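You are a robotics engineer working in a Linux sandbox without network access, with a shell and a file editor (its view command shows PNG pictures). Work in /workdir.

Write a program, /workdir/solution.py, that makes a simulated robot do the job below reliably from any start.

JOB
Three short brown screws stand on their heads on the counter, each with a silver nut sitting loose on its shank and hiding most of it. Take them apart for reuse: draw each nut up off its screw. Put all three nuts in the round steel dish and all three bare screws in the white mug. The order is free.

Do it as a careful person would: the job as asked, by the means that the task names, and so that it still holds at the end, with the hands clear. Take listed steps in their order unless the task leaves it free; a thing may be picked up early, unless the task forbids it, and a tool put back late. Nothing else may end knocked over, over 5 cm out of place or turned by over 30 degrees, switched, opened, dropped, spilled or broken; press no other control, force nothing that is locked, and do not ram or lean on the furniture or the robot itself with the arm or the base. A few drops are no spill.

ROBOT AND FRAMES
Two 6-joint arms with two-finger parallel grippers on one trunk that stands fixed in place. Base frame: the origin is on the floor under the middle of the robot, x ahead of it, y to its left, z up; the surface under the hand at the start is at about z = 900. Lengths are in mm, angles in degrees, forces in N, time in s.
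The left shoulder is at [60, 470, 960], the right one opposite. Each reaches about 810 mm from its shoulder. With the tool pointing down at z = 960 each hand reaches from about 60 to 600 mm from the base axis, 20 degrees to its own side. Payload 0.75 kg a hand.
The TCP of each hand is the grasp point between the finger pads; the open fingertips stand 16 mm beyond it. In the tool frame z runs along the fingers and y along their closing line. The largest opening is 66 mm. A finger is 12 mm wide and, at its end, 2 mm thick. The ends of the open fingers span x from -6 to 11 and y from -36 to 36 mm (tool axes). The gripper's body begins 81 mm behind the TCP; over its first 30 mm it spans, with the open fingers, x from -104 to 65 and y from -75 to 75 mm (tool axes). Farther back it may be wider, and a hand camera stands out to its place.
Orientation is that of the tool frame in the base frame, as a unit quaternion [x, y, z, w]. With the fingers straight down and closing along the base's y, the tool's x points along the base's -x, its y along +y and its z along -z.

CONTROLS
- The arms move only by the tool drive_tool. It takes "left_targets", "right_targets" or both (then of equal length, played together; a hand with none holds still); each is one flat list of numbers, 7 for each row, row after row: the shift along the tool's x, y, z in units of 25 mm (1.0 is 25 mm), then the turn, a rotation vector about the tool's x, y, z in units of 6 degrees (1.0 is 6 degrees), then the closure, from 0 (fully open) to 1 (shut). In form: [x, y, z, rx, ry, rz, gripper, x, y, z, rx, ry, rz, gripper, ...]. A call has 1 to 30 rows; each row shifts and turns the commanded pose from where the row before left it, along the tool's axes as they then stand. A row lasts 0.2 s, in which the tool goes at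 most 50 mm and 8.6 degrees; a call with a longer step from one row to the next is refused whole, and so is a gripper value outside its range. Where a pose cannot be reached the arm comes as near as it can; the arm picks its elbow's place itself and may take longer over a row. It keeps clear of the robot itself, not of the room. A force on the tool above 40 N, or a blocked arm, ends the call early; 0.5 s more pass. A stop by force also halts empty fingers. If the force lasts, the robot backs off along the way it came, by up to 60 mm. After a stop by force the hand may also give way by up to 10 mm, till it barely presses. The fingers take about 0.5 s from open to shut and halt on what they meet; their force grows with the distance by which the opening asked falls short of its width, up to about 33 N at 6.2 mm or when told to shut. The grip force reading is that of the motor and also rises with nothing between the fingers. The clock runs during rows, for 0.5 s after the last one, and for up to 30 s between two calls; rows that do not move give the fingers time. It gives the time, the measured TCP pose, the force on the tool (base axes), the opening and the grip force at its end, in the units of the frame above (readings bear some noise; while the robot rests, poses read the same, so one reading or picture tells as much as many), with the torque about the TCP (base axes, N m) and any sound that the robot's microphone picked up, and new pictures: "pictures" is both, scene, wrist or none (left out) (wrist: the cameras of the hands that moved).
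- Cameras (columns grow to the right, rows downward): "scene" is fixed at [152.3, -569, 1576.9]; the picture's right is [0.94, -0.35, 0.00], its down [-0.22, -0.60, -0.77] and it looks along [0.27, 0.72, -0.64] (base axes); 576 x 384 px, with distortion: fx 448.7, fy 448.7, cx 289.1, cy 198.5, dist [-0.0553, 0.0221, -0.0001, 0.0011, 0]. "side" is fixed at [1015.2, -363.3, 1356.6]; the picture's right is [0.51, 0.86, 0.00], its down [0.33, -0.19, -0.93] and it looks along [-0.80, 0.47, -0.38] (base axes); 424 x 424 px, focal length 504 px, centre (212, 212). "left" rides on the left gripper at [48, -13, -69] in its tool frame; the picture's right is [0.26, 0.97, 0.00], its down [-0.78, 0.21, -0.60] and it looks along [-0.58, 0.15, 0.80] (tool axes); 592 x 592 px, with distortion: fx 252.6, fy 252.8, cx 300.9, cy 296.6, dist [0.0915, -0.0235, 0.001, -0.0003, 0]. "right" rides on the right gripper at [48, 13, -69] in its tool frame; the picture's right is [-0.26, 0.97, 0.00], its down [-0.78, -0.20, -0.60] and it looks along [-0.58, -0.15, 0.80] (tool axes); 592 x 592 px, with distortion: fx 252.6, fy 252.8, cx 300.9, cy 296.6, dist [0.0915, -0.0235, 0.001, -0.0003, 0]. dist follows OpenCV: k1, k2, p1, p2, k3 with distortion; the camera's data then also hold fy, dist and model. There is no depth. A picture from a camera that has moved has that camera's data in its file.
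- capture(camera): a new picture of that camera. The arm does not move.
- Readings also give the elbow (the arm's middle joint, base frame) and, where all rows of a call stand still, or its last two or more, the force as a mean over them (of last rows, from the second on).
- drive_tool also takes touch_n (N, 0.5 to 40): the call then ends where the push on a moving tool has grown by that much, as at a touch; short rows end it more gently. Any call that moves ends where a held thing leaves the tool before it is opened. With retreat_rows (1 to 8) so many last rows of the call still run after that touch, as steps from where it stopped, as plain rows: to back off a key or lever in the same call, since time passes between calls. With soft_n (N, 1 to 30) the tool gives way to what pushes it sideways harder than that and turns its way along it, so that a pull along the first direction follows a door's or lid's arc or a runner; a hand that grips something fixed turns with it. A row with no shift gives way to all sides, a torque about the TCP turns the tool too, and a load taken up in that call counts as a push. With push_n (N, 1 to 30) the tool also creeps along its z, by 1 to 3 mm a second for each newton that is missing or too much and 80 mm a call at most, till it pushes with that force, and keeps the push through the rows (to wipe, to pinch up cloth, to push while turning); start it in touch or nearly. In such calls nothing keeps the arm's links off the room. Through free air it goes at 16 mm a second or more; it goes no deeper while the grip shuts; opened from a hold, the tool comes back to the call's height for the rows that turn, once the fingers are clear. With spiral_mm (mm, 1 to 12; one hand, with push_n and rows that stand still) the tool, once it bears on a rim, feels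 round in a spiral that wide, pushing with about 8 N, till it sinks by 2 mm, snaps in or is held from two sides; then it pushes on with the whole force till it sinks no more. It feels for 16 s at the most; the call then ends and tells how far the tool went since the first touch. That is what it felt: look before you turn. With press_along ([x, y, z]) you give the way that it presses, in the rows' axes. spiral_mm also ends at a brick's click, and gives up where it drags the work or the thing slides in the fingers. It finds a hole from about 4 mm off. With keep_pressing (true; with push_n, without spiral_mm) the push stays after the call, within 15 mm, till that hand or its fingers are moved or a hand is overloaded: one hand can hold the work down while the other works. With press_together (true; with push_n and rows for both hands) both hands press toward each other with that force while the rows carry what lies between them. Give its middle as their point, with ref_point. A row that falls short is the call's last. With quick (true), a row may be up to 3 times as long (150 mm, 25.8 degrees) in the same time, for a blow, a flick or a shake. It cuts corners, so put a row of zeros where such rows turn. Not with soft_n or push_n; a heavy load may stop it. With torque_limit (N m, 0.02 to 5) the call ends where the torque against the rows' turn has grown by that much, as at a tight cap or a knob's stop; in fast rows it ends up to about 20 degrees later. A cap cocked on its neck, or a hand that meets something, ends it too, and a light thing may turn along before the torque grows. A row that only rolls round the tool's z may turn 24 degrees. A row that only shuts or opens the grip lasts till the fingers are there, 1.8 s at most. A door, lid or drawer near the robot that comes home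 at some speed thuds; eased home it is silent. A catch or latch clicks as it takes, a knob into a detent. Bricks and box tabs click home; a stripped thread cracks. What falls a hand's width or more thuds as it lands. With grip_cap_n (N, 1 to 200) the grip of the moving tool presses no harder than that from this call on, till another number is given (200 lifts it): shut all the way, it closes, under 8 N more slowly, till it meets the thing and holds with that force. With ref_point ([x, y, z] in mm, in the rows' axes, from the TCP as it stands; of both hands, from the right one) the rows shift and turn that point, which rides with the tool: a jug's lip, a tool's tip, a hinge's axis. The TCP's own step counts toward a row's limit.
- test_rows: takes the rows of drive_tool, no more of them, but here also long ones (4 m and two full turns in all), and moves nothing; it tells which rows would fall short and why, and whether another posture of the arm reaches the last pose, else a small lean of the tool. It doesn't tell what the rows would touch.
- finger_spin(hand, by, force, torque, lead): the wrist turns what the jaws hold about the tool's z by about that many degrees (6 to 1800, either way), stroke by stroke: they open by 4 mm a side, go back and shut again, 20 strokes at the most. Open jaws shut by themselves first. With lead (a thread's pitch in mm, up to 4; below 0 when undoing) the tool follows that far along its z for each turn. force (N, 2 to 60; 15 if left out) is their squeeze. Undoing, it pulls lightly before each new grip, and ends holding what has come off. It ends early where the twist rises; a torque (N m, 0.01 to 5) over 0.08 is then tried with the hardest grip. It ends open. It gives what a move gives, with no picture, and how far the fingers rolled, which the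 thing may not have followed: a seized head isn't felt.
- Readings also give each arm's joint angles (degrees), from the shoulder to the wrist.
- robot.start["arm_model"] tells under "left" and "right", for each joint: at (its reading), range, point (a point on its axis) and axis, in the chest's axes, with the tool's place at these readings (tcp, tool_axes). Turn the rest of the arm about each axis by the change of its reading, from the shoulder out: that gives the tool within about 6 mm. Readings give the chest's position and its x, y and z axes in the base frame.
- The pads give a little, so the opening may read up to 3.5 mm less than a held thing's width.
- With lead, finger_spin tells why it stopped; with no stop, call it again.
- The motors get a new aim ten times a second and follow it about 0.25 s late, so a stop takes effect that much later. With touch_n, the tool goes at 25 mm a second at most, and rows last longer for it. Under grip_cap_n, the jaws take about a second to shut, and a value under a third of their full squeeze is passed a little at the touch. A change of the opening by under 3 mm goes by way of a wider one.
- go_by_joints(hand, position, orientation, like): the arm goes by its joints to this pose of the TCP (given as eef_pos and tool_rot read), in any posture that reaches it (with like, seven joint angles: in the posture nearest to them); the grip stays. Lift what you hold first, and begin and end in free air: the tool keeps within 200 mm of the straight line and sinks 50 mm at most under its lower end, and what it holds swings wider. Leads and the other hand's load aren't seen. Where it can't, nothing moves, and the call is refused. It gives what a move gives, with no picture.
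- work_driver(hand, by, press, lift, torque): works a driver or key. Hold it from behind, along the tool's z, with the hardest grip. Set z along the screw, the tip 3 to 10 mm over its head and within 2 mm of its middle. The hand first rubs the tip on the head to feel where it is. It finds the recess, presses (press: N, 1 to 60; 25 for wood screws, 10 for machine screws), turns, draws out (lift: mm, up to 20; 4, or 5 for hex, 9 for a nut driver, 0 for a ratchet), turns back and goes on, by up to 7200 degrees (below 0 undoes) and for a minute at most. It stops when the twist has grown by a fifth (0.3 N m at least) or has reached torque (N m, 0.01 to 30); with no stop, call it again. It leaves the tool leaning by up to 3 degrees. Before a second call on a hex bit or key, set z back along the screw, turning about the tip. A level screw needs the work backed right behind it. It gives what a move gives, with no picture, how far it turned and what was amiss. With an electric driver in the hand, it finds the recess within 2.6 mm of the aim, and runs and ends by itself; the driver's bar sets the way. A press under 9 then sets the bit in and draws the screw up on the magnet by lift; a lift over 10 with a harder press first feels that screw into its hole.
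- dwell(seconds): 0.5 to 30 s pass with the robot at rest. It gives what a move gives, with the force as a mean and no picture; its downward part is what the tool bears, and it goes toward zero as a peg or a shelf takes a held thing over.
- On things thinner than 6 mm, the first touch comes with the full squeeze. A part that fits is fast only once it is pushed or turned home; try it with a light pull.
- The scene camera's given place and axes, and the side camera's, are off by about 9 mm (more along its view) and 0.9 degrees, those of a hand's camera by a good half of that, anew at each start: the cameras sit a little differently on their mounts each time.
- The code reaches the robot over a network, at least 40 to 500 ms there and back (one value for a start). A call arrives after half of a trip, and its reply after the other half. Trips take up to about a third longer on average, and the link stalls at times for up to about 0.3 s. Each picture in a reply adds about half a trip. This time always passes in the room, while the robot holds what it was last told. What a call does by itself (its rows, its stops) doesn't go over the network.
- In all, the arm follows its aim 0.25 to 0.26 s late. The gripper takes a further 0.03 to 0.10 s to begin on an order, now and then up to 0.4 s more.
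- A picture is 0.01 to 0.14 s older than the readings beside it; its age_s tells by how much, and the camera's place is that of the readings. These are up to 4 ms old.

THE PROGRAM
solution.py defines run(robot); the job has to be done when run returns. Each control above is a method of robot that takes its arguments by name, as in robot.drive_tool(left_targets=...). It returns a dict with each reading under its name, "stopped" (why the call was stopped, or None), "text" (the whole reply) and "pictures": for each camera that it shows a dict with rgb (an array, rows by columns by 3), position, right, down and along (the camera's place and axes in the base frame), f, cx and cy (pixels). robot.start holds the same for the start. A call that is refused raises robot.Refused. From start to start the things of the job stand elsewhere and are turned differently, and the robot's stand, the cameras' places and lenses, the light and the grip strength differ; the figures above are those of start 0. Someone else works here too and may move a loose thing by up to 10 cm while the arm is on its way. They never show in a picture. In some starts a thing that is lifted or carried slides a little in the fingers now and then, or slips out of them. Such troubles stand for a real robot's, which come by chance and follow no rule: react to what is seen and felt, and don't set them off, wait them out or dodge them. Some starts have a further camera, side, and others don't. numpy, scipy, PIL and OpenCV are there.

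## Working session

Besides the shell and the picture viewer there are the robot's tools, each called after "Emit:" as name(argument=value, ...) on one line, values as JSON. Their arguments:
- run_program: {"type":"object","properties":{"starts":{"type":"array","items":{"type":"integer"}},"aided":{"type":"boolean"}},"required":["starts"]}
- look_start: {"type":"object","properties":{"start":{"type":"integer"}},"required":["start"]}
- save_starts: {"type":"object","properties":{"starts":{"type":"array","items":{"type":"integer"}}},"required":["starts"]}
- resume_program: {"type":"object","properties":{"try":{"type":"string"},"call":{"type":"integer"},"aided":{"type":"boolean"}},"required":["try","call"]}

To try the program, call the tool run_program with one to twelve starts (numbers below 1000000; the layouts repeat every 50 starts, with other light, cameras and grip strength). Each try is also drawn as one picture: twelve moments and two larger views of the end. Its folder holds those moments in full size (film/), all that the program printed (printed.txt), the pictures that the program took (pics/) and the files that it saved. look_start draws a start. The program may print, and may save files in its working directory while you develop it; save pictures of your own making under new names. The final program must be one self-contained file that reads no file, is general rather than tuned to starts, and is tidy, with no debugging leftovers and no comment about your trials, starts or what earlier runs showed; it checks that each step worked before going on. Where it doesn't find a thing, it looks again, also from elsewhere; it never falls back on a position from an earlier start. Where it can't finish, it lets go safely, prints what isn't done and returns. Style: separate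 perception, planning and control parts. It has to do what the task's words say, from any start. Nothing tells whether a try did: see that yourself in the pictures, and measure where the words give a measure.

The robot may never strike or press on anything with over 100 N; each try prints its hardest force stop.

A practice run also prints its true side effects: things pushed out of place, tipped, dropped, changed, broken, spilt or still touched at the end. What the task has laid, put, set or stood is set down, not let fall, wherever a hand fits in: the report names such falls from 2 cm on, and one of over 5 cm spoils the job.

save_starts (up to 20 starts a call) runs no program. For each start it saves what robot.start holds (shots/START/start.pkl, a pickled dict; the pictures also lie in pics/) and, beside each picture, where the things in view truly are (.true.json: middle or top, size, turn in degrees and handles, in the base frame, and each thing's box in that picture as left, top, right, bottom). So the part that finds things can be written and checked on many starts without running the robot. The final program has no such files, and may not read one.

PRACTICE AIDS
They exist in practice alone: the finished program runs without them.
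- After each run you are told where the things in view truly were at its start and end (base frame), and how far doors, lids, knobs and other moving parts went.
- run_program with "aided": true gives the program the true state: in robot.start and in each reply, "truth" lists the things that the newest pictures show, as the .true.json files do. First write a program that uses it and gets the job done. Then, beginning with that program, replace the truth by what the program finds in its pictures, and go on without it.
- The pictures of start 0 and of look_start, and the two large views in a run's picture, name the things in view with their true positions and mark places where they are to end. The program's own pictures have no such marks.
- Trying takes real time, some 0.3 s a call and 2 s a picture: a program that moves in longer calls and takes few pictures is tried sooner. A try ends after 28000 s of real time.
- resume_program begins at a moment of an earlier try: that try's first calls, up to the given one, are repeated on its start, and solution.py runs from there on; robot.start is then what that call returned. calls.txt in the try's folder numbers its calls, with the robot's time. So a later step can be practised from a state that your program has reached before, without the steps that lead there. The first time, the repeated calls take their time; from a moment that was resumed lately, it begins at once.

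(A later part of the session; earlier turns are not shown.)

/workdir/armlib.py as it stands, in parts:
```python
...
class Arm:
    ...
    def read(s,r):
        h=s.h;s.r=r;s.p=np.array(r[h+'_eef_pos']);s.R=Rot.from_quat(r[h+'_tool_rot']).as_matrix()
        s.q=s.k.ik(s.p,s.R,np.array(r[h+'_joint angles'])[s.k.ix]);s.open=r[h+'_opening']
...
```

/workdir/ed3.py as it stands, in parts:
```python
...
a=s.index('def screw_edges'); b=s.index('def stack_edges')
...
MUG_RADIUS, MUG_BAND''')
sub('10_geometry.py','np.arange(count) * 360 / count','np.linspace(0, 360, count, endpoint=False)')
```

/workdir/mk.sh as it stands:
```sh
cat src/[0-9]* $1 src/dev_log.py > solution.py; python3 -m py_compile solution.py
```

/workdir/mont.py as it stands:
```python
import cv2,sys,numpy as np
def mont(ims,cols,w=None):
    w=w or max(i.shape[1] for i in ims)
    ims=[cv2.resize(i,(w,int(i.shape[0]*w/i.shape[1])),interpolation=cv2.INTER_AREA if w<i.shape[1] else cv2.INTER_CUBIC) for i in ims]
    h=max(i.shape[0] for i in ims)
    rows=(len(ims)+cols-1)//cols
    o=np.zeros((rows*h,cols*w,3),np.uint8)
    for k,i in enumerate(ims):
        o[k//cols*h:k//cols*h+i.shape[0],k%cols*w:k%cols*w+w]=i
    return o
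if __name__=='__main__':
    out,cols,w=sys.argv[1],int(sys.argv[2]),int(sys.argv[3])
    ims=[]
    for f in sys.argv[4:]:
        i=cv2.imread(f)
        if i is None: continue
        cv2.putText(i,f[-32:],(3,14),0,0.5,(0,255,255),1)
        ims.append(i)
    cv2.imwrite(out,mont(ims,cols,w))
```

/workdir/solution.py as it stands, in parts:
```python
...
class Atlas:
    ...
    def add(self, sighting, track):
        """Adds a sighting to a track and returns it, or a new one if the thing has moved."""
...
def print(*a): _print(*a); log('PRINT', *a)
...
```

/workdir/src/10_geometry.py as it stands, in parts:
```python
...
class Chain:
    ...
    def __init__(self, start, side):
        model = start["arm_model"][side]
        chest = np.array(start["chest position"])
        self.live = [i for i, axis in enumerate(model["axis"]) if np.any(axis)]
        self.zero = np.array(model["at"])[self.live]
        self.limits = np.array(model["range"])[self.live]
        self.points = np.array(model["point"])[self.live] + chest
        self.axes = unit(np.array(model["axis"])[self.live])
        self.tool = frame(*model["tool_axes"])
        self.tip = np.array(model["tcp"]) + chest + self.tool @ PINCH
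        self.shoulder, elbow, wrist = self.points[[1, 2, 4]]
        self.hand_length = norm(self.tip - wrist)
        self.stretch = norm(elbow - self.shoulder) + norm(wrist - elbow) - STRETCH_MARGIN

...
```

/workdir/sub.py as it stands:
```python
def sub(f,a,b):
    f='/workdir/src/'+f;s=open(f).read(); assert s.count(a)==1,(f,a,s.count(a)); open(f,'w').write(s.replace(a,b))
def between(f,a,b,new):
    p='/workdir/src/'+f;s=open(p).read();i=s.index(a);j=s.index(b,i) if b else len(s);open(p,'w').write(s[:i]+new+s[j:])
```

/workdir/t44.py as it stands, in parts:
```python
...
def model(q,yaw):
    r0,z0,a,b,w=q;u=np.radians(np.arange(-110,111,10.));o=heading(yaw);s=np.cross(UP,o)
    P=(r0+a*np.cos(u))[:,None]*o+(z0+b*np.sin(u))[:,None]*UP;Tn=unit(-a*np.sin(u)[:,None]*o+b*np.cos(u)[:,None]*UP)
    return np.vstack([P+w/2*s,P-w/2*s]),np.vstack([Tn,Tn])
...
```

Emit:
run_program(starts=[400,412])

```text
start 400: the program ran to its end; ended at 1402 s after 540 calls; force stops 0; side effects: none; picture: runs/025_start400/film.png
truly, at the start (base frame, mm): nut middle [490.0, -210.0, 910.0], turned -90.0 degrees; steel parts dish middle [504.0, 87.0, 921.0], turned -76.0 degrees; tube screw middle [490.0, -210.0, 911.0], turned -90.0 degrees; enamel mug middle [424.0, -81.0, 940.0], turned -25.0 degrees; nut middle [360.0, -200.0, 910.0], turned -90.0 degrees; tube screw middle [360.0, -200.0, 911.0], turned -90.0 degrees; nut middle [450.0, 210.0, 910.0], turned -90.0 degrees; tube screw middle [450.0, 210.0, 911.0], turned -90.0 degrees
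truly, at the end (base frame, mm): nut middle [432.0, 86.0, 904.0], turned -110.0 degrees; steel parts dish middle [504.0, 87.0, 921.0], turned -76.0 degrees; tube screw middle [405.0, -70.0, 915.0], turned -21.0 degrees; enamel mug middle [424.0, -81.0, 940.0], turned -25.0 degrees; nut middle [444.0, 41.0, 904.0], turned -128.0 degrees; tube screw middle [420.0, -51.0, 911.0], turned -2.0 degrees; nut middle [495.0, 105.0, 918.0], turned -101.0 degrees; tube screw middle [397.0, -93.0, 911.0], turned 50.0 degrees; water bottle middle [490.0, -605.0, 1006.0], turned -90.0 degrees; kettle lid middle [378.0, -755.0, 1037.0], turned 180.0 degrees; stove kettle middle [395.0, -755.0, 1012.0], turned 180.0 degrees
Setback with a nut: there's no room to take it.
Setback with a nut: there's no room to take it.
Setback with a screw: it isn't where it was.
Setback with a nut: there's no room to take it.
Setback with a nut: there's no room to take it.
Setback with a nut: there's no room to take it.
Setback with a nut: there's no room to take it.
Setback with a nut: there's no room to take it.
Setback with a nut: there's no room to take it.
Setback with a nut: there's no room to take it.
Setback with a nut: there's no room to take it.
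Setback with a nut: there's no room to take it.
Setback with a nut: there's no room to take it.
Setback with a nut: there's no room to take it.
Setback with a nut: there's no room to take it.
Setback with a nut: there's no room to take it.
Setback with a nut: there's no room to take it.
Setback with a nut: there's no room to take it.
Setback with a nut: there's no room to take it.
Setback with a nut: there's no room to take it.
Setback with a nut: there's no room to take it.
Setback with a nut: there's no room to take it.
Setback with a nut: there's no room to take it.
Setback with a nut: there's no room to take it.
Setback with a nut: there's no room to take it.
Setback with a nut: there's no room to take it.
Setback with a nut: there's no room to take it.
Setback with a nut: there's no room to take it.
Setback with a nut: there's no room to take it.
Not done: only 1 of 3 nuts are known to be in the dish.
All screws are in the mug.

start 412: the program ran to its end; ended at 1139 s after 529 calls; force stops 0; side effects: none; picture: runs/025_start412/film.png
truly, at the start (base frame, mm): nut middle [440.0, -260.0, 910.0], turned -90.0 degrees; steel parts dish middle [309.0, 3.0, 921.0], turned -87.0 degrees; tube screw middle [440.0, -260.0, 911.0], turned -90.0 degrees; enamel mug middle [438.0, -153.0, 940.0], turned -19.0 degrees; nut middle [310.0, -250.0, 910.0], turned -90.0 degrees; tube screw middle [310.0, -250.0, 911.0], turned -90.0 degrees; nut middle [400.0, 160.0, 910.0], turned -90.0 degrees; tube screw middle [400.0, 160.0, 911.0], turned -90.0 degrees; lid middle [440.0, -655.0, 1110.0], turned -90.0 degrees; water bottle middle [440.0, -655.0, 1006.0], turned -90.0 degrees; rubber wedge middle [706.0, 625.0, 1052.0], turned -149.0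 degrees; flat screwdriver middle [677.0, 337.0, 912.0], turned 32.0 degrees
truly, at the end (base frame, mm): nut middle [287.0, -70.0, 904.0], turned -42.0 degrees; steel parts dish middle [309.0, 3.0, 921.0], turned -87.0 degrees; tube screw middle [430.0, -145.0, 916.0], turned -72.0 degrees; enamel mug middle [438.0, -153.0, 940.0], turned -19.0 degrees; nut middle [288.0, -1.0, 918.0], turned -59.0 degrees; tube screw middle [417.0, -160.0, 915.0], turned 44.0 degrees; nut middle [308.0, 34.0, 918.0], turned -122.0 degrees; tube screw middle [399.0, -141.0, 911.0], turned -110.0 degrees; lid middle [440.0, -655.0, 1110.0], turned -90.0 degrees; water bottle middle [440.0, -655.0, 1006.0], turned -90.0 degrees; flat screwdriver middle [677.0, 337.0, 912.0], turned 32.0 degrees; kettle lid middle [328.0, -805.0, 1037.0], turned 180.0 degrees
truly, parts that move: yoke clamp screw turns from 0 (shut) to 1080 (open) degrees: 0 at the start, 0 to 0 on the way, 0 at the end
Not done: only 2 of 3 nuts are known to be in the dish.
All screws are in the mug.
```

```bash
cd /workdir && grep -n -A8 "> find_vessel" runs/025_start412/log.txt | cut -c1-150 | head -40; grep -c "holds the hand" runs/025*/log.txt; sh mk.sh
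```

```text
553:> find_vessel . left dish
554-   move l t 428.4 [ 293.9   64.1 1134.6] err [-0.6 -1.3 -0.3] F [10.6, -19.5, 12.6] op 15.2  
555-   view 84 left
556-  = add . S(dish [312.6  -2.2 897.1] 0.59) T([312.2  -1.  898.1] n13) -> T([312.2  -1.  898.1] n13) cpu 0.0 [-0.14 -0.22 -0.12  2.25 -1.96 -1.4   
557-   move l t 432.0 [ 312.3   29.  1015. ] err [1.8 0.  1. ] F [-13.5, 23.8, -10.7] op 15.2  
558-  = approach . left Pose([ 312.3   29.  1015. ] yaw -62 tilt 0 cost 0 op None) dish -> True cpu 2.3
559-> store . left Pose([312.3  29.  915.9] yaw -62 tilt 0 cost 0 op None)
560-   move l t 434.9 [312.3  29.  954.8] err [ 0.2  1.  -7.5] F [13.4, -22.1, 3.5] op 15.2  
561-   view 85 left
runs/025_start400/log.txt:0
runs/025_start412/log.txt:0
```

Emit:
run_program(starts=[451,453,455,457,459,462,464,466,468,473,476,480])

```text
start 451: the program ran to its end; ended at 608 s after 313 calls; force stops 0; side effects: none; picture: runs/026_start451/film.png
truly, at the start (base frame, mm): nut middle [490.0, -160.0, 910.0], turned -90.0 degrees; steel parts dish middle [522.0, 90.0, 921.0], turned -63.0 degrees; tube screw middle [490.0, -160.0, 911.0], turned -90.0 degrees; enamel mug middle [528.0, -77.0, 940.0], turned -3.0 degrees; nut middle [360.0, -150.0, 910.0], turned -90.0 degrees; tube screw middle [360.0, -150.0, 911.0], turned -90.0 degrees; nut middle [450.0, 260.0, 910.0], turned -90.0 degrees; tube screw middle [450.0, 260.0, 911.0], turned -90.0 degrees; kettle lid middle [378.0, -705.0, 1037.0], turned 180.0 degrees; stove kettle middle [395.0, -705.0, 1012.0], turned 180.0 degrees; lid middle [490.0, -555.0, 1110.0], turned -90.0 degrees; water bottle middle [490.0, -555.0, 1006.0], turned -90.0 degrees; kitchen scale tare button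 middle [599.0, -745.0, 919.0], slid to -0.0 (shut 0.0, open 2.0)
truly, at the end (base frame, mm): nut middle [538.0, 116.0, 918.0], turned 104.0 degrees; steel parts dish middle [522.0, 90.0, 921.0], turned -63.0 degrees; tube screw middle [536.0, -68.0, 916.0], turned -132.0 degrees; enamel mug middle [528.0, -77.0, 940.0], turned -3.0 degrees; nut middle [496.0, 103.0, 918.0], turned -41.0 degrees; tube screw middle [514.0, -78.0, 911.0], turned -22.0 degrees; nut middle [513.0, 75.0, 918.0], turned -99.0 degrees; lid middle [490.0, -555.0, 1110.0], turned -90.0 degrees; water bottle middle [490.0, -555.0, 1006.0], turned -90.0 degrees; kettle lid middle [378.0, -705.0, 1037.0], turned 180.0 degrees; stove kettle middle [395.0, -705.0, 1012.0], turned 180.0 degrees
truly, parts that move: kitchen scale tare button slides from 0 (shut) to 2 (open) mm: -0 at the start, -0 to -0 on the way, -0 at the end
Setback with a screw: it isn't where it was.
Setback with a nut: it slipped out of the fingers.
All nuts are in the dish.
All screws are in the mug.

start 453: the program ran to its end; ended at 391 s after 232 calls; force stops 0; side effects: none; picture: runs/026_start453/film.png
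truly, at the start (base frame, mm): nut middle [490.0, -160.0, 910.0], turned -90.0 degrees; steel parts dish middle [370.0, 125.0, 921.0], turned -34.0 degrees; tube screw middle [490.0, -160.0, 911.0], turned -90.0 degrees; enamel mug middle [375.0, -46.0, 940.0], turned -13.0 degrees; nut middle [360.0, -150.0, 910.0], turned -90.0 degrees; tube screw middle [360.0, -150.0, 911.0], turned -90.0 degrees; nut middle [450.0, 260.0, 910.0], turned -90.0 degrees; tube screw middle [450.0, 260.0, 911.0], turned -90.0 degrees
truly, at the end (base frame, mm): nut middle [398.0, 143.0, 918.0], turned -58.0 degrees; steel parts dish middle [370.0, 125.0, 921.0], turned -34.0 degrees; tube screw middle [350.0, -52.0, 916.0], turned -144.0 degrees; enamel mug middle [375.0, -46.0, 940.0], turned -13.0 degrees; nut middle [362.0, 111.0, 918.0], turned -118.0 degrees; tube screw middle [359.0, -33.0, 915.0], turned -69.0 degrees; nut middle [355.0, 151.0, 918.0], turned -109.0 degrees; tube screw middle [368.0, -55.0, 915.0], turned -107.0 degrees; water bottle middle [490.0, -555.0, 1006.0], turned -90.0 degrees; kettle lid middle [378.0, -705.0, 1037.0], turned 180.0 degrees; stove kettle middle [395.0, -705.0, 1012.0], turned 180.0 degrees; flat screwdriver middle [727.0, 437.0, 912.0], turned 32.0 degrees
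All nuts are in the dish.
All screws are in the mug.

start 455: the program ran to its end; ended at 613 s after 315 calls; force stops 0; side effects: none; picture: runs/026_start455/film.png
truly, at the start (base frame, mm): nut middle [540.0, -160.0, 910.0], turned -90.0 degrees; steel parts dish middle [432.0, 143.0, 921.0], turned -103.0 degrees; tube screw middle [540.0, -160.0, 911.0], turned -90.0 degrees; enamel mug middle [412.0, -55.0, 940.0], turned -40.0 degrees; nut middle [410.0, -150.0, 910.0], turned -90.0 degrees; tube screw middle [410.0, -150.0, 911.0], turned -90.0 degrees; nut middle [500.0, 260.0, 910.0], turned -90.0 degrees; tube screw middle [500.0, 260.0, 911.0], turned -90.0 degrees; kettle lid middle [428.0, -705.0, 1037.0], turned 180.0 degrees; stove kettle middle [445.0, -705.0, 1012.0], turned 180.0 degrees; lid middle [540.0, -555.0, 1110.0], turned -90.0 degrees; water bottle middle [540.0, -555.0, 1006.0], turned -90.0 degrees
truly, at the end (base frame, mm): nut middle [405.0, 170.0, 918.0], turned -101.0 degrees; steel parts dish middle [432.0, 143.0, 921.0], turned -103.0 degrees; tube screw middle [402.0, -27.0, 915.0], turned -19.0 degrees; enamel mug middle [412.0, -55.0, 940.0], turned -40.0 degrees; nut middle [448.0, 117.0, 918.0], turned -161.0 degrees; tube screw middle [424.0, -35.0, 911.0], turned -15.0 degrees; nut middle [434.0, 142.0, 918.0], turned -100.0 degrees; tube screw middle [388.0, -58.0, 911.0], turned 88.0 degrees; lid middle [540.0, -555.0, 1110.0], turned -90.0 degrees; water bottle middle [540.0, -555.0, 1006.0], turned -90.0 degrees; kettle lid middle [428.0, -705.0, 1037.0], turned 180.0 degrees; stove kettle middle [445.0, -705.0, 1012.0], turned 180.0 degrees
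Setback with a screw: it isn't where it was.
All nuts are in the dish.
All screws are in the mug.

start 457: the program ran to its end; ended at 651 s after 318 calls; force stops 0; side effects: none; picture: runs/026_start457/film.png
truly, at the start (base frame, mm): nut middle [490.0, -210.0, 910.0], turned -90.0 degrees; steel parts dish middle [489.0, 98.0, 921.0], turned 180.0 degrees; tube screw middle [490.0, -210.0, 911.0], turned -90.0 degrees; enamel mug middle [410.0, -83.0, 940.0], turned -19.0 degrees; nut middle [360.0, -200.0, 910.0], turned -90.0 degrees; tube screw middle [360.0, -200.0, 911.0], turned -90.0 degrees; nut middle [450.0, 210.0, 910.0], turned -90.0 degrees; tube screw middle [450.0, 210.0, 911.0], turned -90.0 degrees
truly, at the end (base frame, mm): nut middle [516.0, 112.0, 918.0], turned -41.0 degrees; steel parts dish middle [489.0, 98.0, 921.0], turned 180.0 degrees; tube screw middle [406.0, -57.0, 911.0], turned -23.0 degrees; enamel mug middle [410.0, -83.0, 940.0], turned -19.0 degrees; nut middle [479.0, 114.0, 918.0], turned -40.0 degrees; tube screw middle [390.0, -75.0, 911.0], turned 26.0 degrees; nut middle [474.0, 72.0, 918.0], turned -40.0 degrees; tube screw middle [386.0, -100.0, 911.0], turned 114.0 degrees; lid middle [490.0, -605.0, 1110.0], turned -90.0 degrees; water bottle middle [490.0, -605.0, 1006.0], turned -90.0 degrees; kettle lid middle [378.0, -755.0, 1037.0], turned 180.0 degrees; stove kettle middle [395.0, -755.0, 1012.0], turned 180.0 degrees
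All nuts are in the dish.
All screws are in the mug.

start 459: the program ran to its end; ended at 456 s after 251 calls; force stops 0; side effects: none; picture: runs/026_start459/film.png
truly, at the start (base frame, mm): nut middle [490.0, -210.0, 910.0], turned -90.0 degrees; steel parts dish middle [379.0, 94.0, 921.0], turned 10.0 degrees; tube screw middle [490.0, -210.0, 911.0], turned -90.0 degrees; enamel mug middle [454.0, -82.0, 940.0], turned -155.0 degrees; nut middle [360.0, -200.0, 910.0], turned -90.0 degrees; tube screw middle [360.0, -200.0, 911.0], turned -90.0 degrees; nut middle [450.0, 210.0, 910.0], turned -90.0 degrees; tube screw middle [450.0, 210.0, 911.0], turned -90.0 degrees
truly, at the end (base frame, mm): nut middle [365.0, 122.0, 918.0], turned -59.0 degrees; steel parts dish middle [379.0, 94.0, 921.0], turned 10.0 degrees; tube screw middle [470.0, -78.0, 916.0], turned -145.0 degrees; enamel mug middle [454.0, -82.0, 940.0], turned -155.0 degrees; nut middle [371.0, 82.0, 918.0], turned -60.0 degrees; tube screw middle [481.0, -63.0, 915.0], turned -88.0 degrees; nut middle [404.0, 77.0, 918.0], turned -86.0 degrees; tube screw middle [457.0, -55.0, 911.0], turned -93.0 degrees; water bottle middle [490.0, -605.0, 1006.0], turned -90.0 degrees; kettle lid middle [378.0, -755.0, 1037.0], turned 180.0 degrees; stove kettle middle [395.0, -755.0, 1012.0], turned 180.0 degrees
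All nuts are in the dish.
All screws are in the mug.

start 462: the program ran to its end; ended at 497 s after 257 calls; force stops 0; side effects: none; picture: runs/026_start462/film.png
truly, at the start (base frame, mm): nut middle [440.0, -260.0, 910.0], turned -90.0 degrees; steel parts dish middle [309.0, 3.0, 921.0], turned -87.0 degrees; tube screw middle [440.0, -260.0, 911.0], turned -90.0 degrees; enamel mug middle [438.0, -153.0, 940.0], turned -19.0 degrees; nut middle [310.0, -250.0, 910.0], turned -90.0 degrees; tube screw middle [310.0, -250.0, 911.0], turned -90.0 degrees; nut middle [400.0, 160.0, 910.0], turned -90.0 degrees; tube screw middle [400.0, 160.0, 911.0], turned -90.0 degrees; rubber wedge middle [706.0, 625.0, 1052.0], turned -149.0 degrees; flat screwdriver middle [677.0, 337.0, 912.0], turned 32.0 degrees
truly, at the end (base frame, mm): nut middle [284.0, -10.0, 918.0], turned -57.0 degrees; steel parts dish middle [309.0, 3.0, 921.0], turned -87.0 degrees; tube screw middle [446.0, -133.0, 911.0], turned -45.0 degrees; enamel mug middle [438.0, -153.0, 940.0], turned -19.0 degrees; nut middle [310.0, 4.0, 918.0], turned -58.0 degrees; tube screw middle [425.0, -143.0, 915.0], turned -143.0 degrees; nut middle [309.0, 32.0, 918.0], turned -124.0 degrees; tube screw middle [412.0, -160.0, 916.0], turned 150.0 degrees; lid middle [440.0, -655.0, 1110.0], turned -90.0 degrees; water bottle middle [440.0, -655.0, 1006.0], turned -90.0 degrees; flat screwdriver middle [677.0, 337.0, 912.0], turned 32.0 degrees
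All nuts are in the dish.
All screws are in the mug.

start 464: the program ran to its end; ended at 502 s after 257 calls; force stops 0; side effects: none; picture: runs/026_start464/film.png
truly, at the start (base frame, mm): nut middle [490.0, -260.0, 910.0], turned -90.0 degrees; steel parts dish middle [398.0, 32.0, 921.0], turned -20.0 degrees; tube screw middle [490.0, -260.0, 911.0], turned -90.0 degrees; enamel mug middle [520.0, -131.0, 940.0], turned 174.0 degrees; nut middle [360.0, -250.0, 910.0], turned -90.0 degrees; tube screw middle [360.0, -250.0, 911.0], turned -90.0 degrees; nut middle [450.0, 160.0, 910.0], turned -90.0 degrees; tube screw middle [450.0, 160.0, 911.0], turned -90.0 degrees
truly, at the end (base frame, mm): nut middle [416.0, 35.0, 918.0], turned -64.0 degrees; steel parts dish middle [398.0, 32.0, 921.0], turned -20.0 degrees; tube screw middle [552.0, -134.0, 915.0], turned -107.0 degrees; enamel mug middle [520.0, -131.0, 940.0], turned 174.0 degrees; nut middle [383.0, 7.0, 918.0], turned -65.0 degrees; tube screw middle [525.0, -147.0, 911.0], turned -3.0 degrees; nut middle [383.0, 59.0, 918.0], turned -112.0 degrees; tube screw middle [542.0, -118.0, 916.0], turned -110.0 degrees; lid middle [490.0, -655.0, 1110.0], turned -90.0 degrees; water bottle middle [490.0, -655.0, 1006.0], turned -90.0 degrees; flat screwdriver middle [727.0, 337.0, 912.0], turned 32.0 degrees
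All nuts are in the dish.
All screws are in the mug.

start 466: the program ran to its end; ended at 654 s after 336 calls; force stops 0; side effects: none; picture: runs/026_start466/film.png
truly, at the start (base frame, mm): nut middle [490.0, -160.0, 910.0], turned -90.0 degrees; steel parts dish middle [452.0, 135.0, 921.0], turned -83.0 degrees; tube screw middle [490.0, -160.0, 911.0], turned -90.0 degrees; enamel mug middle [488.0, -55.0, 940.0], turned 68.0 degrees; nut middle [360.0, -150.0, 910.0], turned -90.0 degrees; tube screw middle [360.0, -150.0, 911.0], turned -90.0 degrees; nut middle [450.0, 260.0, 910.0], turned -90.0 degrees; tube screw middle [450.0, 260.0, 911.0], turned -90.0 degrees
truly, at the end (base frame, mm): nut middle [437.0, 160.0, 918.0], turned -100.0 degrees; steel parts dish middle [452.0, 135.0, 921.0], turned -83.0 degrees; tube screw middle [509.0, -74.0, 916.0], turned -125.0 degrees; enamel mug middle [488.0, -55.0, 940.0], turned 68.0 degrees; nut middle [450.0, 135.0, 918.0], turned -40.0 degrees; tube screw middle [492.0, -61.0, 915.0], turned -90.0 degrees; nut middle [481.0, 117.0, 918.0], turned -100.0 degrees; tube screw middle [487.0, -43.0, 916.0], turned 172.0 degrees; water bottle middle [490.0, -555.0, 1006.0], turned -90.0 degrees; kettle lid middle [378.0, -705.0, 1037.0], turned 180.0 degrees; stove kettle middle [395.0, -705.0, 1012.0], turned 180.0 degrees
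Setback with a screw: it isn't where it was.
All nuts are in the dish.
All screws are in the mug.

start 468: the program ran to its end; ended at 490 s after 289 calls; force stops 0; side effects: none; picture: runs/026_start468/film.png
truly, at the start (base frame, mm): nut middle [440.0, -210.0, 910.0], turned -90.0 degrees; steel parts dish middle [405.0, 86.0, 921.0], turned 164.0 degrees; tube screw middle [440.0, -210.0, 911.0], turned -90.0 degrees; enamel mug middle [394.0, -86.0, 940.0], turned 84.0 degrees; nut middle [310.0, -200.0, 910.0], turned -90.0 degrees; tube screw middle [310.0, -200.0, 911.0], turned -90.0 degrees; nut middle [400.0, 210.0, 910.0], turned -90.0 degrees; tube screw middle [400.0, 210.0, 911.0], turned -90.0 degrees; flat screwdriver middle [677.0, 387.0, 912.0], turned 32.0 degrees
truly, at the end (base frame, mm): nut middle [375.0, 114.0, 918.0], turned -48.0 degrees; steel parts dish middle [405.0, 86.0, 921.0], turned 164.0 degrees; tube screw middle [376.0, -85.0, 916.0], turned -38.0 degrees; enamel mug middle [393.0, -86.0, 940.0], turned 84.0 degrees; nut middle [389.0, 61.0, 918.0], turned -64.0 degrees; tube screw middle [409.0, -94.0, 916.0], turned -79.0 degrees; nut middle [405.0, 88.0, 918.0], turned -46.0 degrees; tube screw middle [389.0, -101.0, 915.0], turned -118.0 degrees; lid middle [440.0, -605.0, 1110.0], turned -90.0 degrees; water bottle middle [440.0, -605.0, 1006.0], turned -90.0 degrees; flat screwdriver middle [677.0, 387.0, 912.0], turned 32.0 degrees; stove kettle middle [345.0, -755.0, 1012.0], turned 180.0 degrees
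Setback with a screw: it isn't where it was.
All nuts are in the dish.
All screws are in the mug.

start 473: the program ran to its end; ended at 572 s after 279 calls; force stops 0; side effects: none; picture: runs/026_start473/film.png
truly, at the start (base frame, mm): nut middle [540.0, -260.0, 910.0], turned -90.0 degrees; steel parts dish middle [508.0, 29.0, 921.0], turned -160.0 degrees; tube screw middle [540.0, -260.0, 911.0], turned -90.0 degrees; enamel mug middle [418.0, -136.0, 940.0], turned 8.0 degrees; nut middle [410.0, -250.0, 910.0], turned -90.0 degrees; tube screw middle [410.0, -250.0, 911.0], turned -90.0 degrees; nut middle [500.0, 160.0, 910.0], turned -90.0 degrees; tube screw middle [500.0, 160.0, 911.0], turned -90.0 degrees
truly, at the end (base frame, mm): nut middle [501.0, 15.0, 918.0], turned -72.0 degrees; steel parts dish middle [508.0, 29.0, 921.0], turned -160.0 degrees; tube screw middle [395.0, -143.0, 915.0], turned -67.0 degrees; enamel mug middle [418.0, -136.0, 940.0], turned 8.0 degrees; nut middle [520.0, 48.0, 918.0], turned -132.0 degrees; tube screw middle [410.0, -132.0, 916.0], turned -57.0 degrees; nut middle [482.0, 43.0, 918.0], turned -105.0 degrees; tube screw middle [400.0, -161.0, 916.0], turned -152.0 degrees; water bottle middle [540.0, -655.0, 1006.0], turned -90.0 degrees
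Setback with a screw: it isn't where it was.
All nuts are in the dish.
All screws are in the mug.

start 476: the program ran to its end; ended at 523 s after 272 calls; force stops 0; side effects: none; picture: runs/026_start476/film.png
truly, at the start (base frame, mm): nut middle [490.0, -210.0, 910.0], turned -90.0 degrees; steel parts dish middle [336.0, 99.0, 921.0], turned -175.0 degrees; tube screw middle [490.0, -210.0, 911.0], turned -90.0 degrees; enamel mug middle [509.0, -128.0, 940.0], turned 90.0 degrees; nut middle [360.0, -200.0, 910.0], turned -90.0 degrees; tube screw middle [360.0, -200.0, 911.0], turned -90.0 degrees; nut middle [450.0, 210.0, 910.0], turned -90.0 degrees; tube screw middle [450.0, 210.0, 911.0], turned -90.0 degrees
truly, at the end (base frame, mm): nut middle [320.0, 127.0, 918.0], turned -115.0 degrees; steel parts dish middle [336.0, 99.0, 921.0], turned -175.0 degrees; tube screw middle [510.0, -131.0, 916.0], turned -87.0 degrees; enamel mug middle [509.0, -128.0, 940.0], turned 90.0 degrees; nut middle [320.0, 74.0, 918.0], turned -55.0 degrees; tube screw middle [534.0, -131.0, 911.0], turned -20.0 degrees; nut middle [354.0, 99.0, 918.0], turned -114.0 degrees; lid middle [490.0, -605.0, 1110.0], turned -90.0 degrees; water bottle middle [490.0, -605.0, 1006.0], turned -90.0 degrees; kettle lid middle [378.0, -755.0, 1037.0], turned 180.0 degrees; stove kettle middle [395.0, -755.0, 1012.0], turned 180.0 degrees; flat screwdriver middle [727.0, 387.0, 912.0], turned 32.0 degrees
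Setback with a screw: it isn't where it was.
All nuts are in the dish.
All screws are in the mug.

start 480: the program ran to its end; ended at 483 s after 264 calls; force stops 0; side effects: none; picture: runs/026_start480/film.png
truly, at the start (base frame, mm): nut middle [490.0, -210.0, 910.0], turned -90.0 degrees; steel parts dish middle [376.0, 92.0, 921.0], turned 177.0 degrees; tube screw middle [490.0, -210.0, 911.0], turned -90.0 degrees; enamel mug middle [461.0, -97.0, 940.0], turned -129.0 degrees; nut middle [360.0, -200.0, 910.0], turned -90.0 degrees; tube screw middle [360.0, -200.0, 911.0], turned -90.0 degrees; nut middle [450.0, 210.0, 910.0], turned -90.0 degrees; tube screw middle [450.0, 210.0, 911.0], turned -90.0 degrees
truly, at the end (base frame, mm): nut middle [409.0, 95.0, 918.0], turned -58.0 degrees; steel parts dish middle [376.0, 92.0, 921.0], turned 177.0 degrees; tube screw middle [478.0, -61.0, 915.0], turned -39.0 degrees; enamel mug middle [461.0, -97.0, 940.0], turned -129.0 degrees; nut middle [368.0, 79.0, 918.0], turned -59.0 degrees; tube screw middle [460.0, -89.0, 915.0], turned -87.0 degrees; nut middle [359.0, 117.0, 918.0], turned -110.0 degrees; tube screw middle [479.0, -86.0, 916.0], turned -168.0 degrees; lid middle [490.0, -605.0, 1110.0], turned -90.0 degrees; water bottle middle [490.0, -605.0, 1006.0], turned -90.0 degrees; kettle lid middle [378.0, -755.0, 1037.0], turned 180.0 degrees; stove kettle middle [395.0, -755.0, 1012.0], turned 180.0 degrees
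All nuts are in the dish.
All screws are in the mug.
```

```bash
cd /workdir && cat ends.py; for s in 451 455 466 468 473 476; do echo "== $s"; grep -B1 -A22 "PRINT Setback" runs/026_start$s/log.txt | grep -E "PRINT|identify|fit [0-9]+ screw near" | cut -c1-150 | head -9; done; grep -B12 "slipped" runs/026_start451/log.txt | cut -c1-220
```

```text
from dev import *
import re
ims=[]
for d in sorted(glob.glob('runs/%s_*'%sys.argv[1]),key=lambda d:int(d.split('start')[1])):
    cur={}
    for l in open(d+'/log.txt'):
        m=re.match(r'  = (?:add|open_track) . S\((mug|dish).*-> T\(\[([^\]]*)\]',l)
        if m:cur[m[1]]=np.array(m[2].split(),float)
    s,V,M=load(d,lambda r:'tag' in r)
    for v in V[::2]: ims.append(crop(v,cur[v.tag]+25*UP,80,240,None,d[9:]))
cv2.imwrite('v/a.png',mont(ims,8))
== 451
      fit 62 screw near [370.3 -42.6 899.9] -> [372.5 -49.3 901.8] score 0.03 share 1.00 yaw 0 [0.02 0.  ]
PRINT Setback with a screw: it isn't where it was.
      fit 63 screw near [424.  -2. 900.] -> [423.3  -2.2 900.2] score 0.75 share 1.00 yaw 0 [-1.21 -0.43]
  = identify . . P(screw [370.3 -42.6 899.9] sb1) . . -> S(screw [423.3  -2.2 900.2] 0.75) cpu 0.4
PRINT Setback with a nut: it slipped out of the fingers.
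  = identify . . P(nut [ 445.9 -122.   900. ] sb0) . . -> S(nut [451.7 -54.  898.1] 0.63) cpu 1.1
== 455
      fit 28 screw near [501.9 260.3 899.8] -> [499.5 269.1 898.3] score 0.03 share 1.00 yaw 0 [0.07 0.02]
PRINT Setback with a screw: it isn't where it was.
      fit 29 screw near [474. 350. 900.] -> [464.5 350.7 899.5] score 0.67 share 0.83 yaw 0 [-1.35 -0.49]
  = identify . . P(screw [501.9 260.3 899.8] sb1) . . -> S(screw [464.5 350.7 899.5] 0.67) cpu 0.4
      fit 30 screw near [464. 352. 900.] -> [463.7 351.6 898. ] score 0.71 share 1.00 yaw 0 [-1.33 -0.51]
== 466
      fit 99 screw near [ 488.9 -163.   899.7] -> [ 482.1 -169.6  901.1] score 0.04 share 1.00 yaw 0 [-0.   -0.02]
PRINT Setback with a screw: it isn't where it was.
      fit 100 screw near [ 424. -120.  900.] -> [ 413.  -121.7  898.2] score 0.76 share 0.77 yaw 0 [-1.44 -0.57]
  = identify . . P(screw [ 488.9 -163.   899.7] sb1) . . -> S(screw [ 413.  -121.7  898.2] 0.76) cpu 0.4
== 468
      fit 29 screw near [400.7 213.3 899.7] -> [394.2 207.  899. ] score 0.05 share 1.00 yaw 0 [0.06 0.03]
PRINT Setback with a screw: it isn't where it was.
      fit 30 screw near [416. 262. 900.] -> [416.1 262.2 898.1] score 0.74 share 1.00 yaw 0 [-1.48 -0.54]
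  = identify . . P(screw [400.7 213.3 899.7] sb1) . . -> S(screw [416.1 262.2 898.1] 0.74) cpu 0.5
== 473
      fit 83 screw near [405.2 -14.  900.5] -> [405.4 -19.4 898.6] score 0.07 share 1.00 yaw 0 [0.07 0.03]
PRINT Setback with a screw: it isn't where it was.
      fit 84 screw near [405.2 -14.  900.5] -> [391.3 -22.8 898.8] score 0.08 share 1.00 yaw 0 [-0.03 -0.03]
  = identify . . P(screw [405.2 -14.  900.5] sb1) . . -> None cpu 0.8
      fit 85 screw near [364. -70. 900.] -> [364.7 -68.6 898. ] score 0.71 share 1.00 yaw 0 [-1.45 -0.52]
== 476
      fit 50 screw near [447.8 209.6 899.7] -> [439.5 203.6 901.6] score 0.03 share 1.00 yaw 0 [ 0.01 -0.  ]
PRINT Setback with a screw: it isn't where it was.
      fit 51 screw near [524. 216. 900.] -> [525.8 216.8 898.2] score 0.81 share 1.00 yaw 0 [-1.49 -0.67]
  = identify . . P(screw [447.8 209.6 899.7] sb1) . . -> S(screw [525.8 216.8 898.2] 0.81) cpu 0.4
      fit 52 screw near [524. 218. 900.] -> [526.4 217.6 898.5] score 0.75 share 1.00 yaw 0 [-1.42 -0.55]
> draw_nut . right P(stack [ 491.3 -160.4  900.1] sb0)
   move r t 449.7 [ 490.6 -160.   930.4] err [-1.5 -1.2 -2.4] F [-0.4, 0.4, -8.7] op 15.4  
   move r t 451.4 [ 489.1 -161.1  953. ] err [-0.2 -0.2  0.3] F [-0.9, 0.3, -9.3] op 15.3  
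   view 82 right
      fit 82 screw near [ 491.3 -160.4  900.1] -> [ 490.  -160.6  900.1] score 0.72 share 1.00 yaw 0 [-1.33 -0.48]
> deliver . right
  = plan_storing R L(nut 15.4 [ 0.6 -0.   2.3]) . -> Pose([498.1  74.6 934.5] yaw 50 tilt 40 cost 98 op None) cpu 0.3
  = plan_storing L L(nut 15.4 [ 0.6 -0.   2.3]) . -> Pose([550.1 104.6 919.2] yaw -39 tilt 15 cost 19 op None) cpu 0.1
  = plan_relay R L L(nut 15.4 [ 0.6 -0.   2.3]) . -> Pose([369.   36.  905.6] yaw 59 tilt 15 cost 8 op None) cpu 0.1
  = plan_storing L L(nut 15.4 [ 0.6 -0.   2.3]) . -> Pose([550.1 104.6 919.2] yaw -39 tilt 15 cost 19 op None) cpu 0.1
   move r t 454.9 [ 489.1 -165.6 1015. ] err [ 0.9 -0.3  1.7] F [-3.2, -1.7, -9.5] op 15.3  
   move r t 457.7 [ 445.  -120.  1016.7] err [ 0.9 -2.   2.9] F [-9.5, -7.3, -6.0] op 0.0 stopped in row 11 (right hand): the held thing left the tool; the commanded pose is now the measured one [('heard', 'thud')]
PRINT Setback with a nut: it slipped out of the fingers.
```

```bash
cd /workdir && cat > ends2.py <<'E'
import glob,sys,cv2,numpy as np
from mont import mont
ims=[]
for s in sys.argv[2:]:
    d=f'runs/{sys.argv[1]}_start{s}'
    F=sorted((f for f in glob.glob(d+'/pics/*.png') if '/000_' not in f),key=lambda f:int(f.split('/')[-1].split('_')[0]))
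    for f in F[-2:]:
        im=cv2.imread(f); cx=320 if 'right' in f else 280
        im=cv2.resize(im[40:340,cx-150:cx+150],(400,400),interpolation=cv2.INTER_CUBIC)
        cv2.putText(im,f'{s} {f.split("/")[-1]}',(4,16),0,.5,(255,0,0),1,cv2.LINE_AA);ims.append(im)
cv2.imwrite('v/ends_%s_%s.png'%(sys.argv[1],sys.argv[2]),mont(ims,4))
E
python3 ends2.py 026 451 476
```

```text
(no output)
```

View /workdir/v/ends_026_451.png

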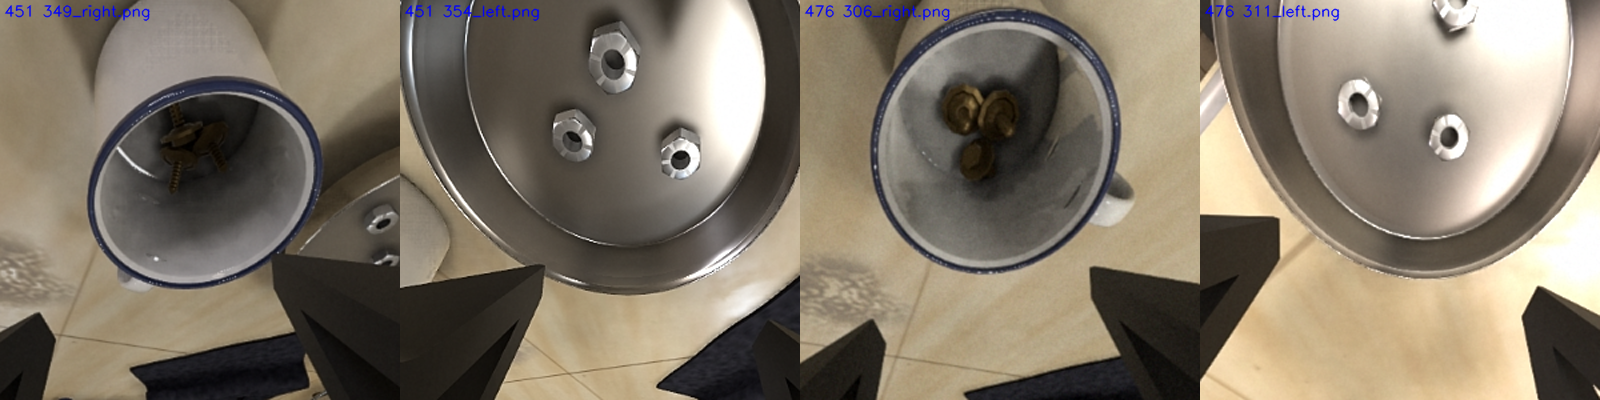

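```bash
cd /workdir && cp -r src src_bak26 && cat src/[0-9]* > solution.py && python3 -m py_compile solution.py && wc -l solution.py && awk 'length>120' solution.py; python3 - <<'E'
import ast,re,collections
s=open('solution.py').read();t=ast.parse(s)
words=collections.Counter(re.findall(r'[A-Za-z_]\w*',s))
names=set()
for n in ast.walk(t):
    if isinstance(n,(ast.FunctionDef,ast.ClassDef)):names.add(n.name)
    elif isinstance(n,ast.Name) and isinstance(n.ctx,ast.Store):names.add(n.id)
    elif isinstance(n,ast.Attribute) and isinstance(n.ctx,ast.Store):names.add(n.attr)
    elif isinstance(n,ast.alias):names.add(n.asname or n.name)
loads={n.id for n in ast.walk(t) if isinstance(n,ast.Name) and isinstance(n.ctx,ast.Load)}|{n.attr for n in ast.walk(t) if isinstance(n,ast.Attribute) and isinstance(n.ctx,ast.Load)}
print('never loaded:',sorted(names-loads))
for f in ast.walk(t):
    if isinstance(f,ast.FunctionDef):
        st={n.id for n in ast.walk(f) if isinstance(n,ast.Name) and isinstance(n.ctx,ast.Store)}|{a.arg for a in f.args.args}
        ld={n.id for n in ast.walk(f) if isinstance(n,ast.Name) and isinstance(n.ctx,ast.Load)}
        if st-ld-{'_'}:print(f.name,st-ld-{'_'})
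E
grep -nE "open\(|truth|pickle|trial|start [0-9]|debug|TODO" solution.py; grep -n "print(" solution.py; grep -nE "^# -" solution.py; tail -15 solution.py
```

```text
1666 solution.py
never loaded: ['_', '__init__', 'limits', 'run']
park {'self'}
sight {'self'}
1467:            print(f"Setback with a {arm.load.kind if arm.load else part.kind}: {setback}.")
1655:            print(f"All {piece}s are in the {vessel}." if count == SETS else
1665:            print(f"Stopped: {setback}.")
87:# ---------------------------------------------------------------- geometry
210:# -------------------------------------------------------------- perception
902:# ---------------------------------------------------------------- planning
1171:# ----------------------------------------------------------------- control
    def report(self):
        for piece, vessel in VESSEL_FOR.items():
            count = len(self.scene.stored[vessel])
            print(f"All {piece}s are in the {vessel}." if count == SETS else
                  f"Not done: only {count} of {SETS} {piece}s are known to be in the {vessel}.")


def run(robot):
    job = Job(robot)
    for step in (job.work, job.park_both):
        try:
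            step()
        except Setback as setback:
            print(f"Stopped: {setback}.")
    job.report()
```

```bash
cd /workdir && python3 - <<'E'
from sub import *
sub('10_geometry.py','''        self.limits = np.array(model["range"])[self.live]
''','')
E
cat src/[0-9]* > solution.py && python3 -m py_compile solution.py && md5sum solution.py
```

```text
aa019fefc70df83b1d1513b5351b422d  solution.py
```

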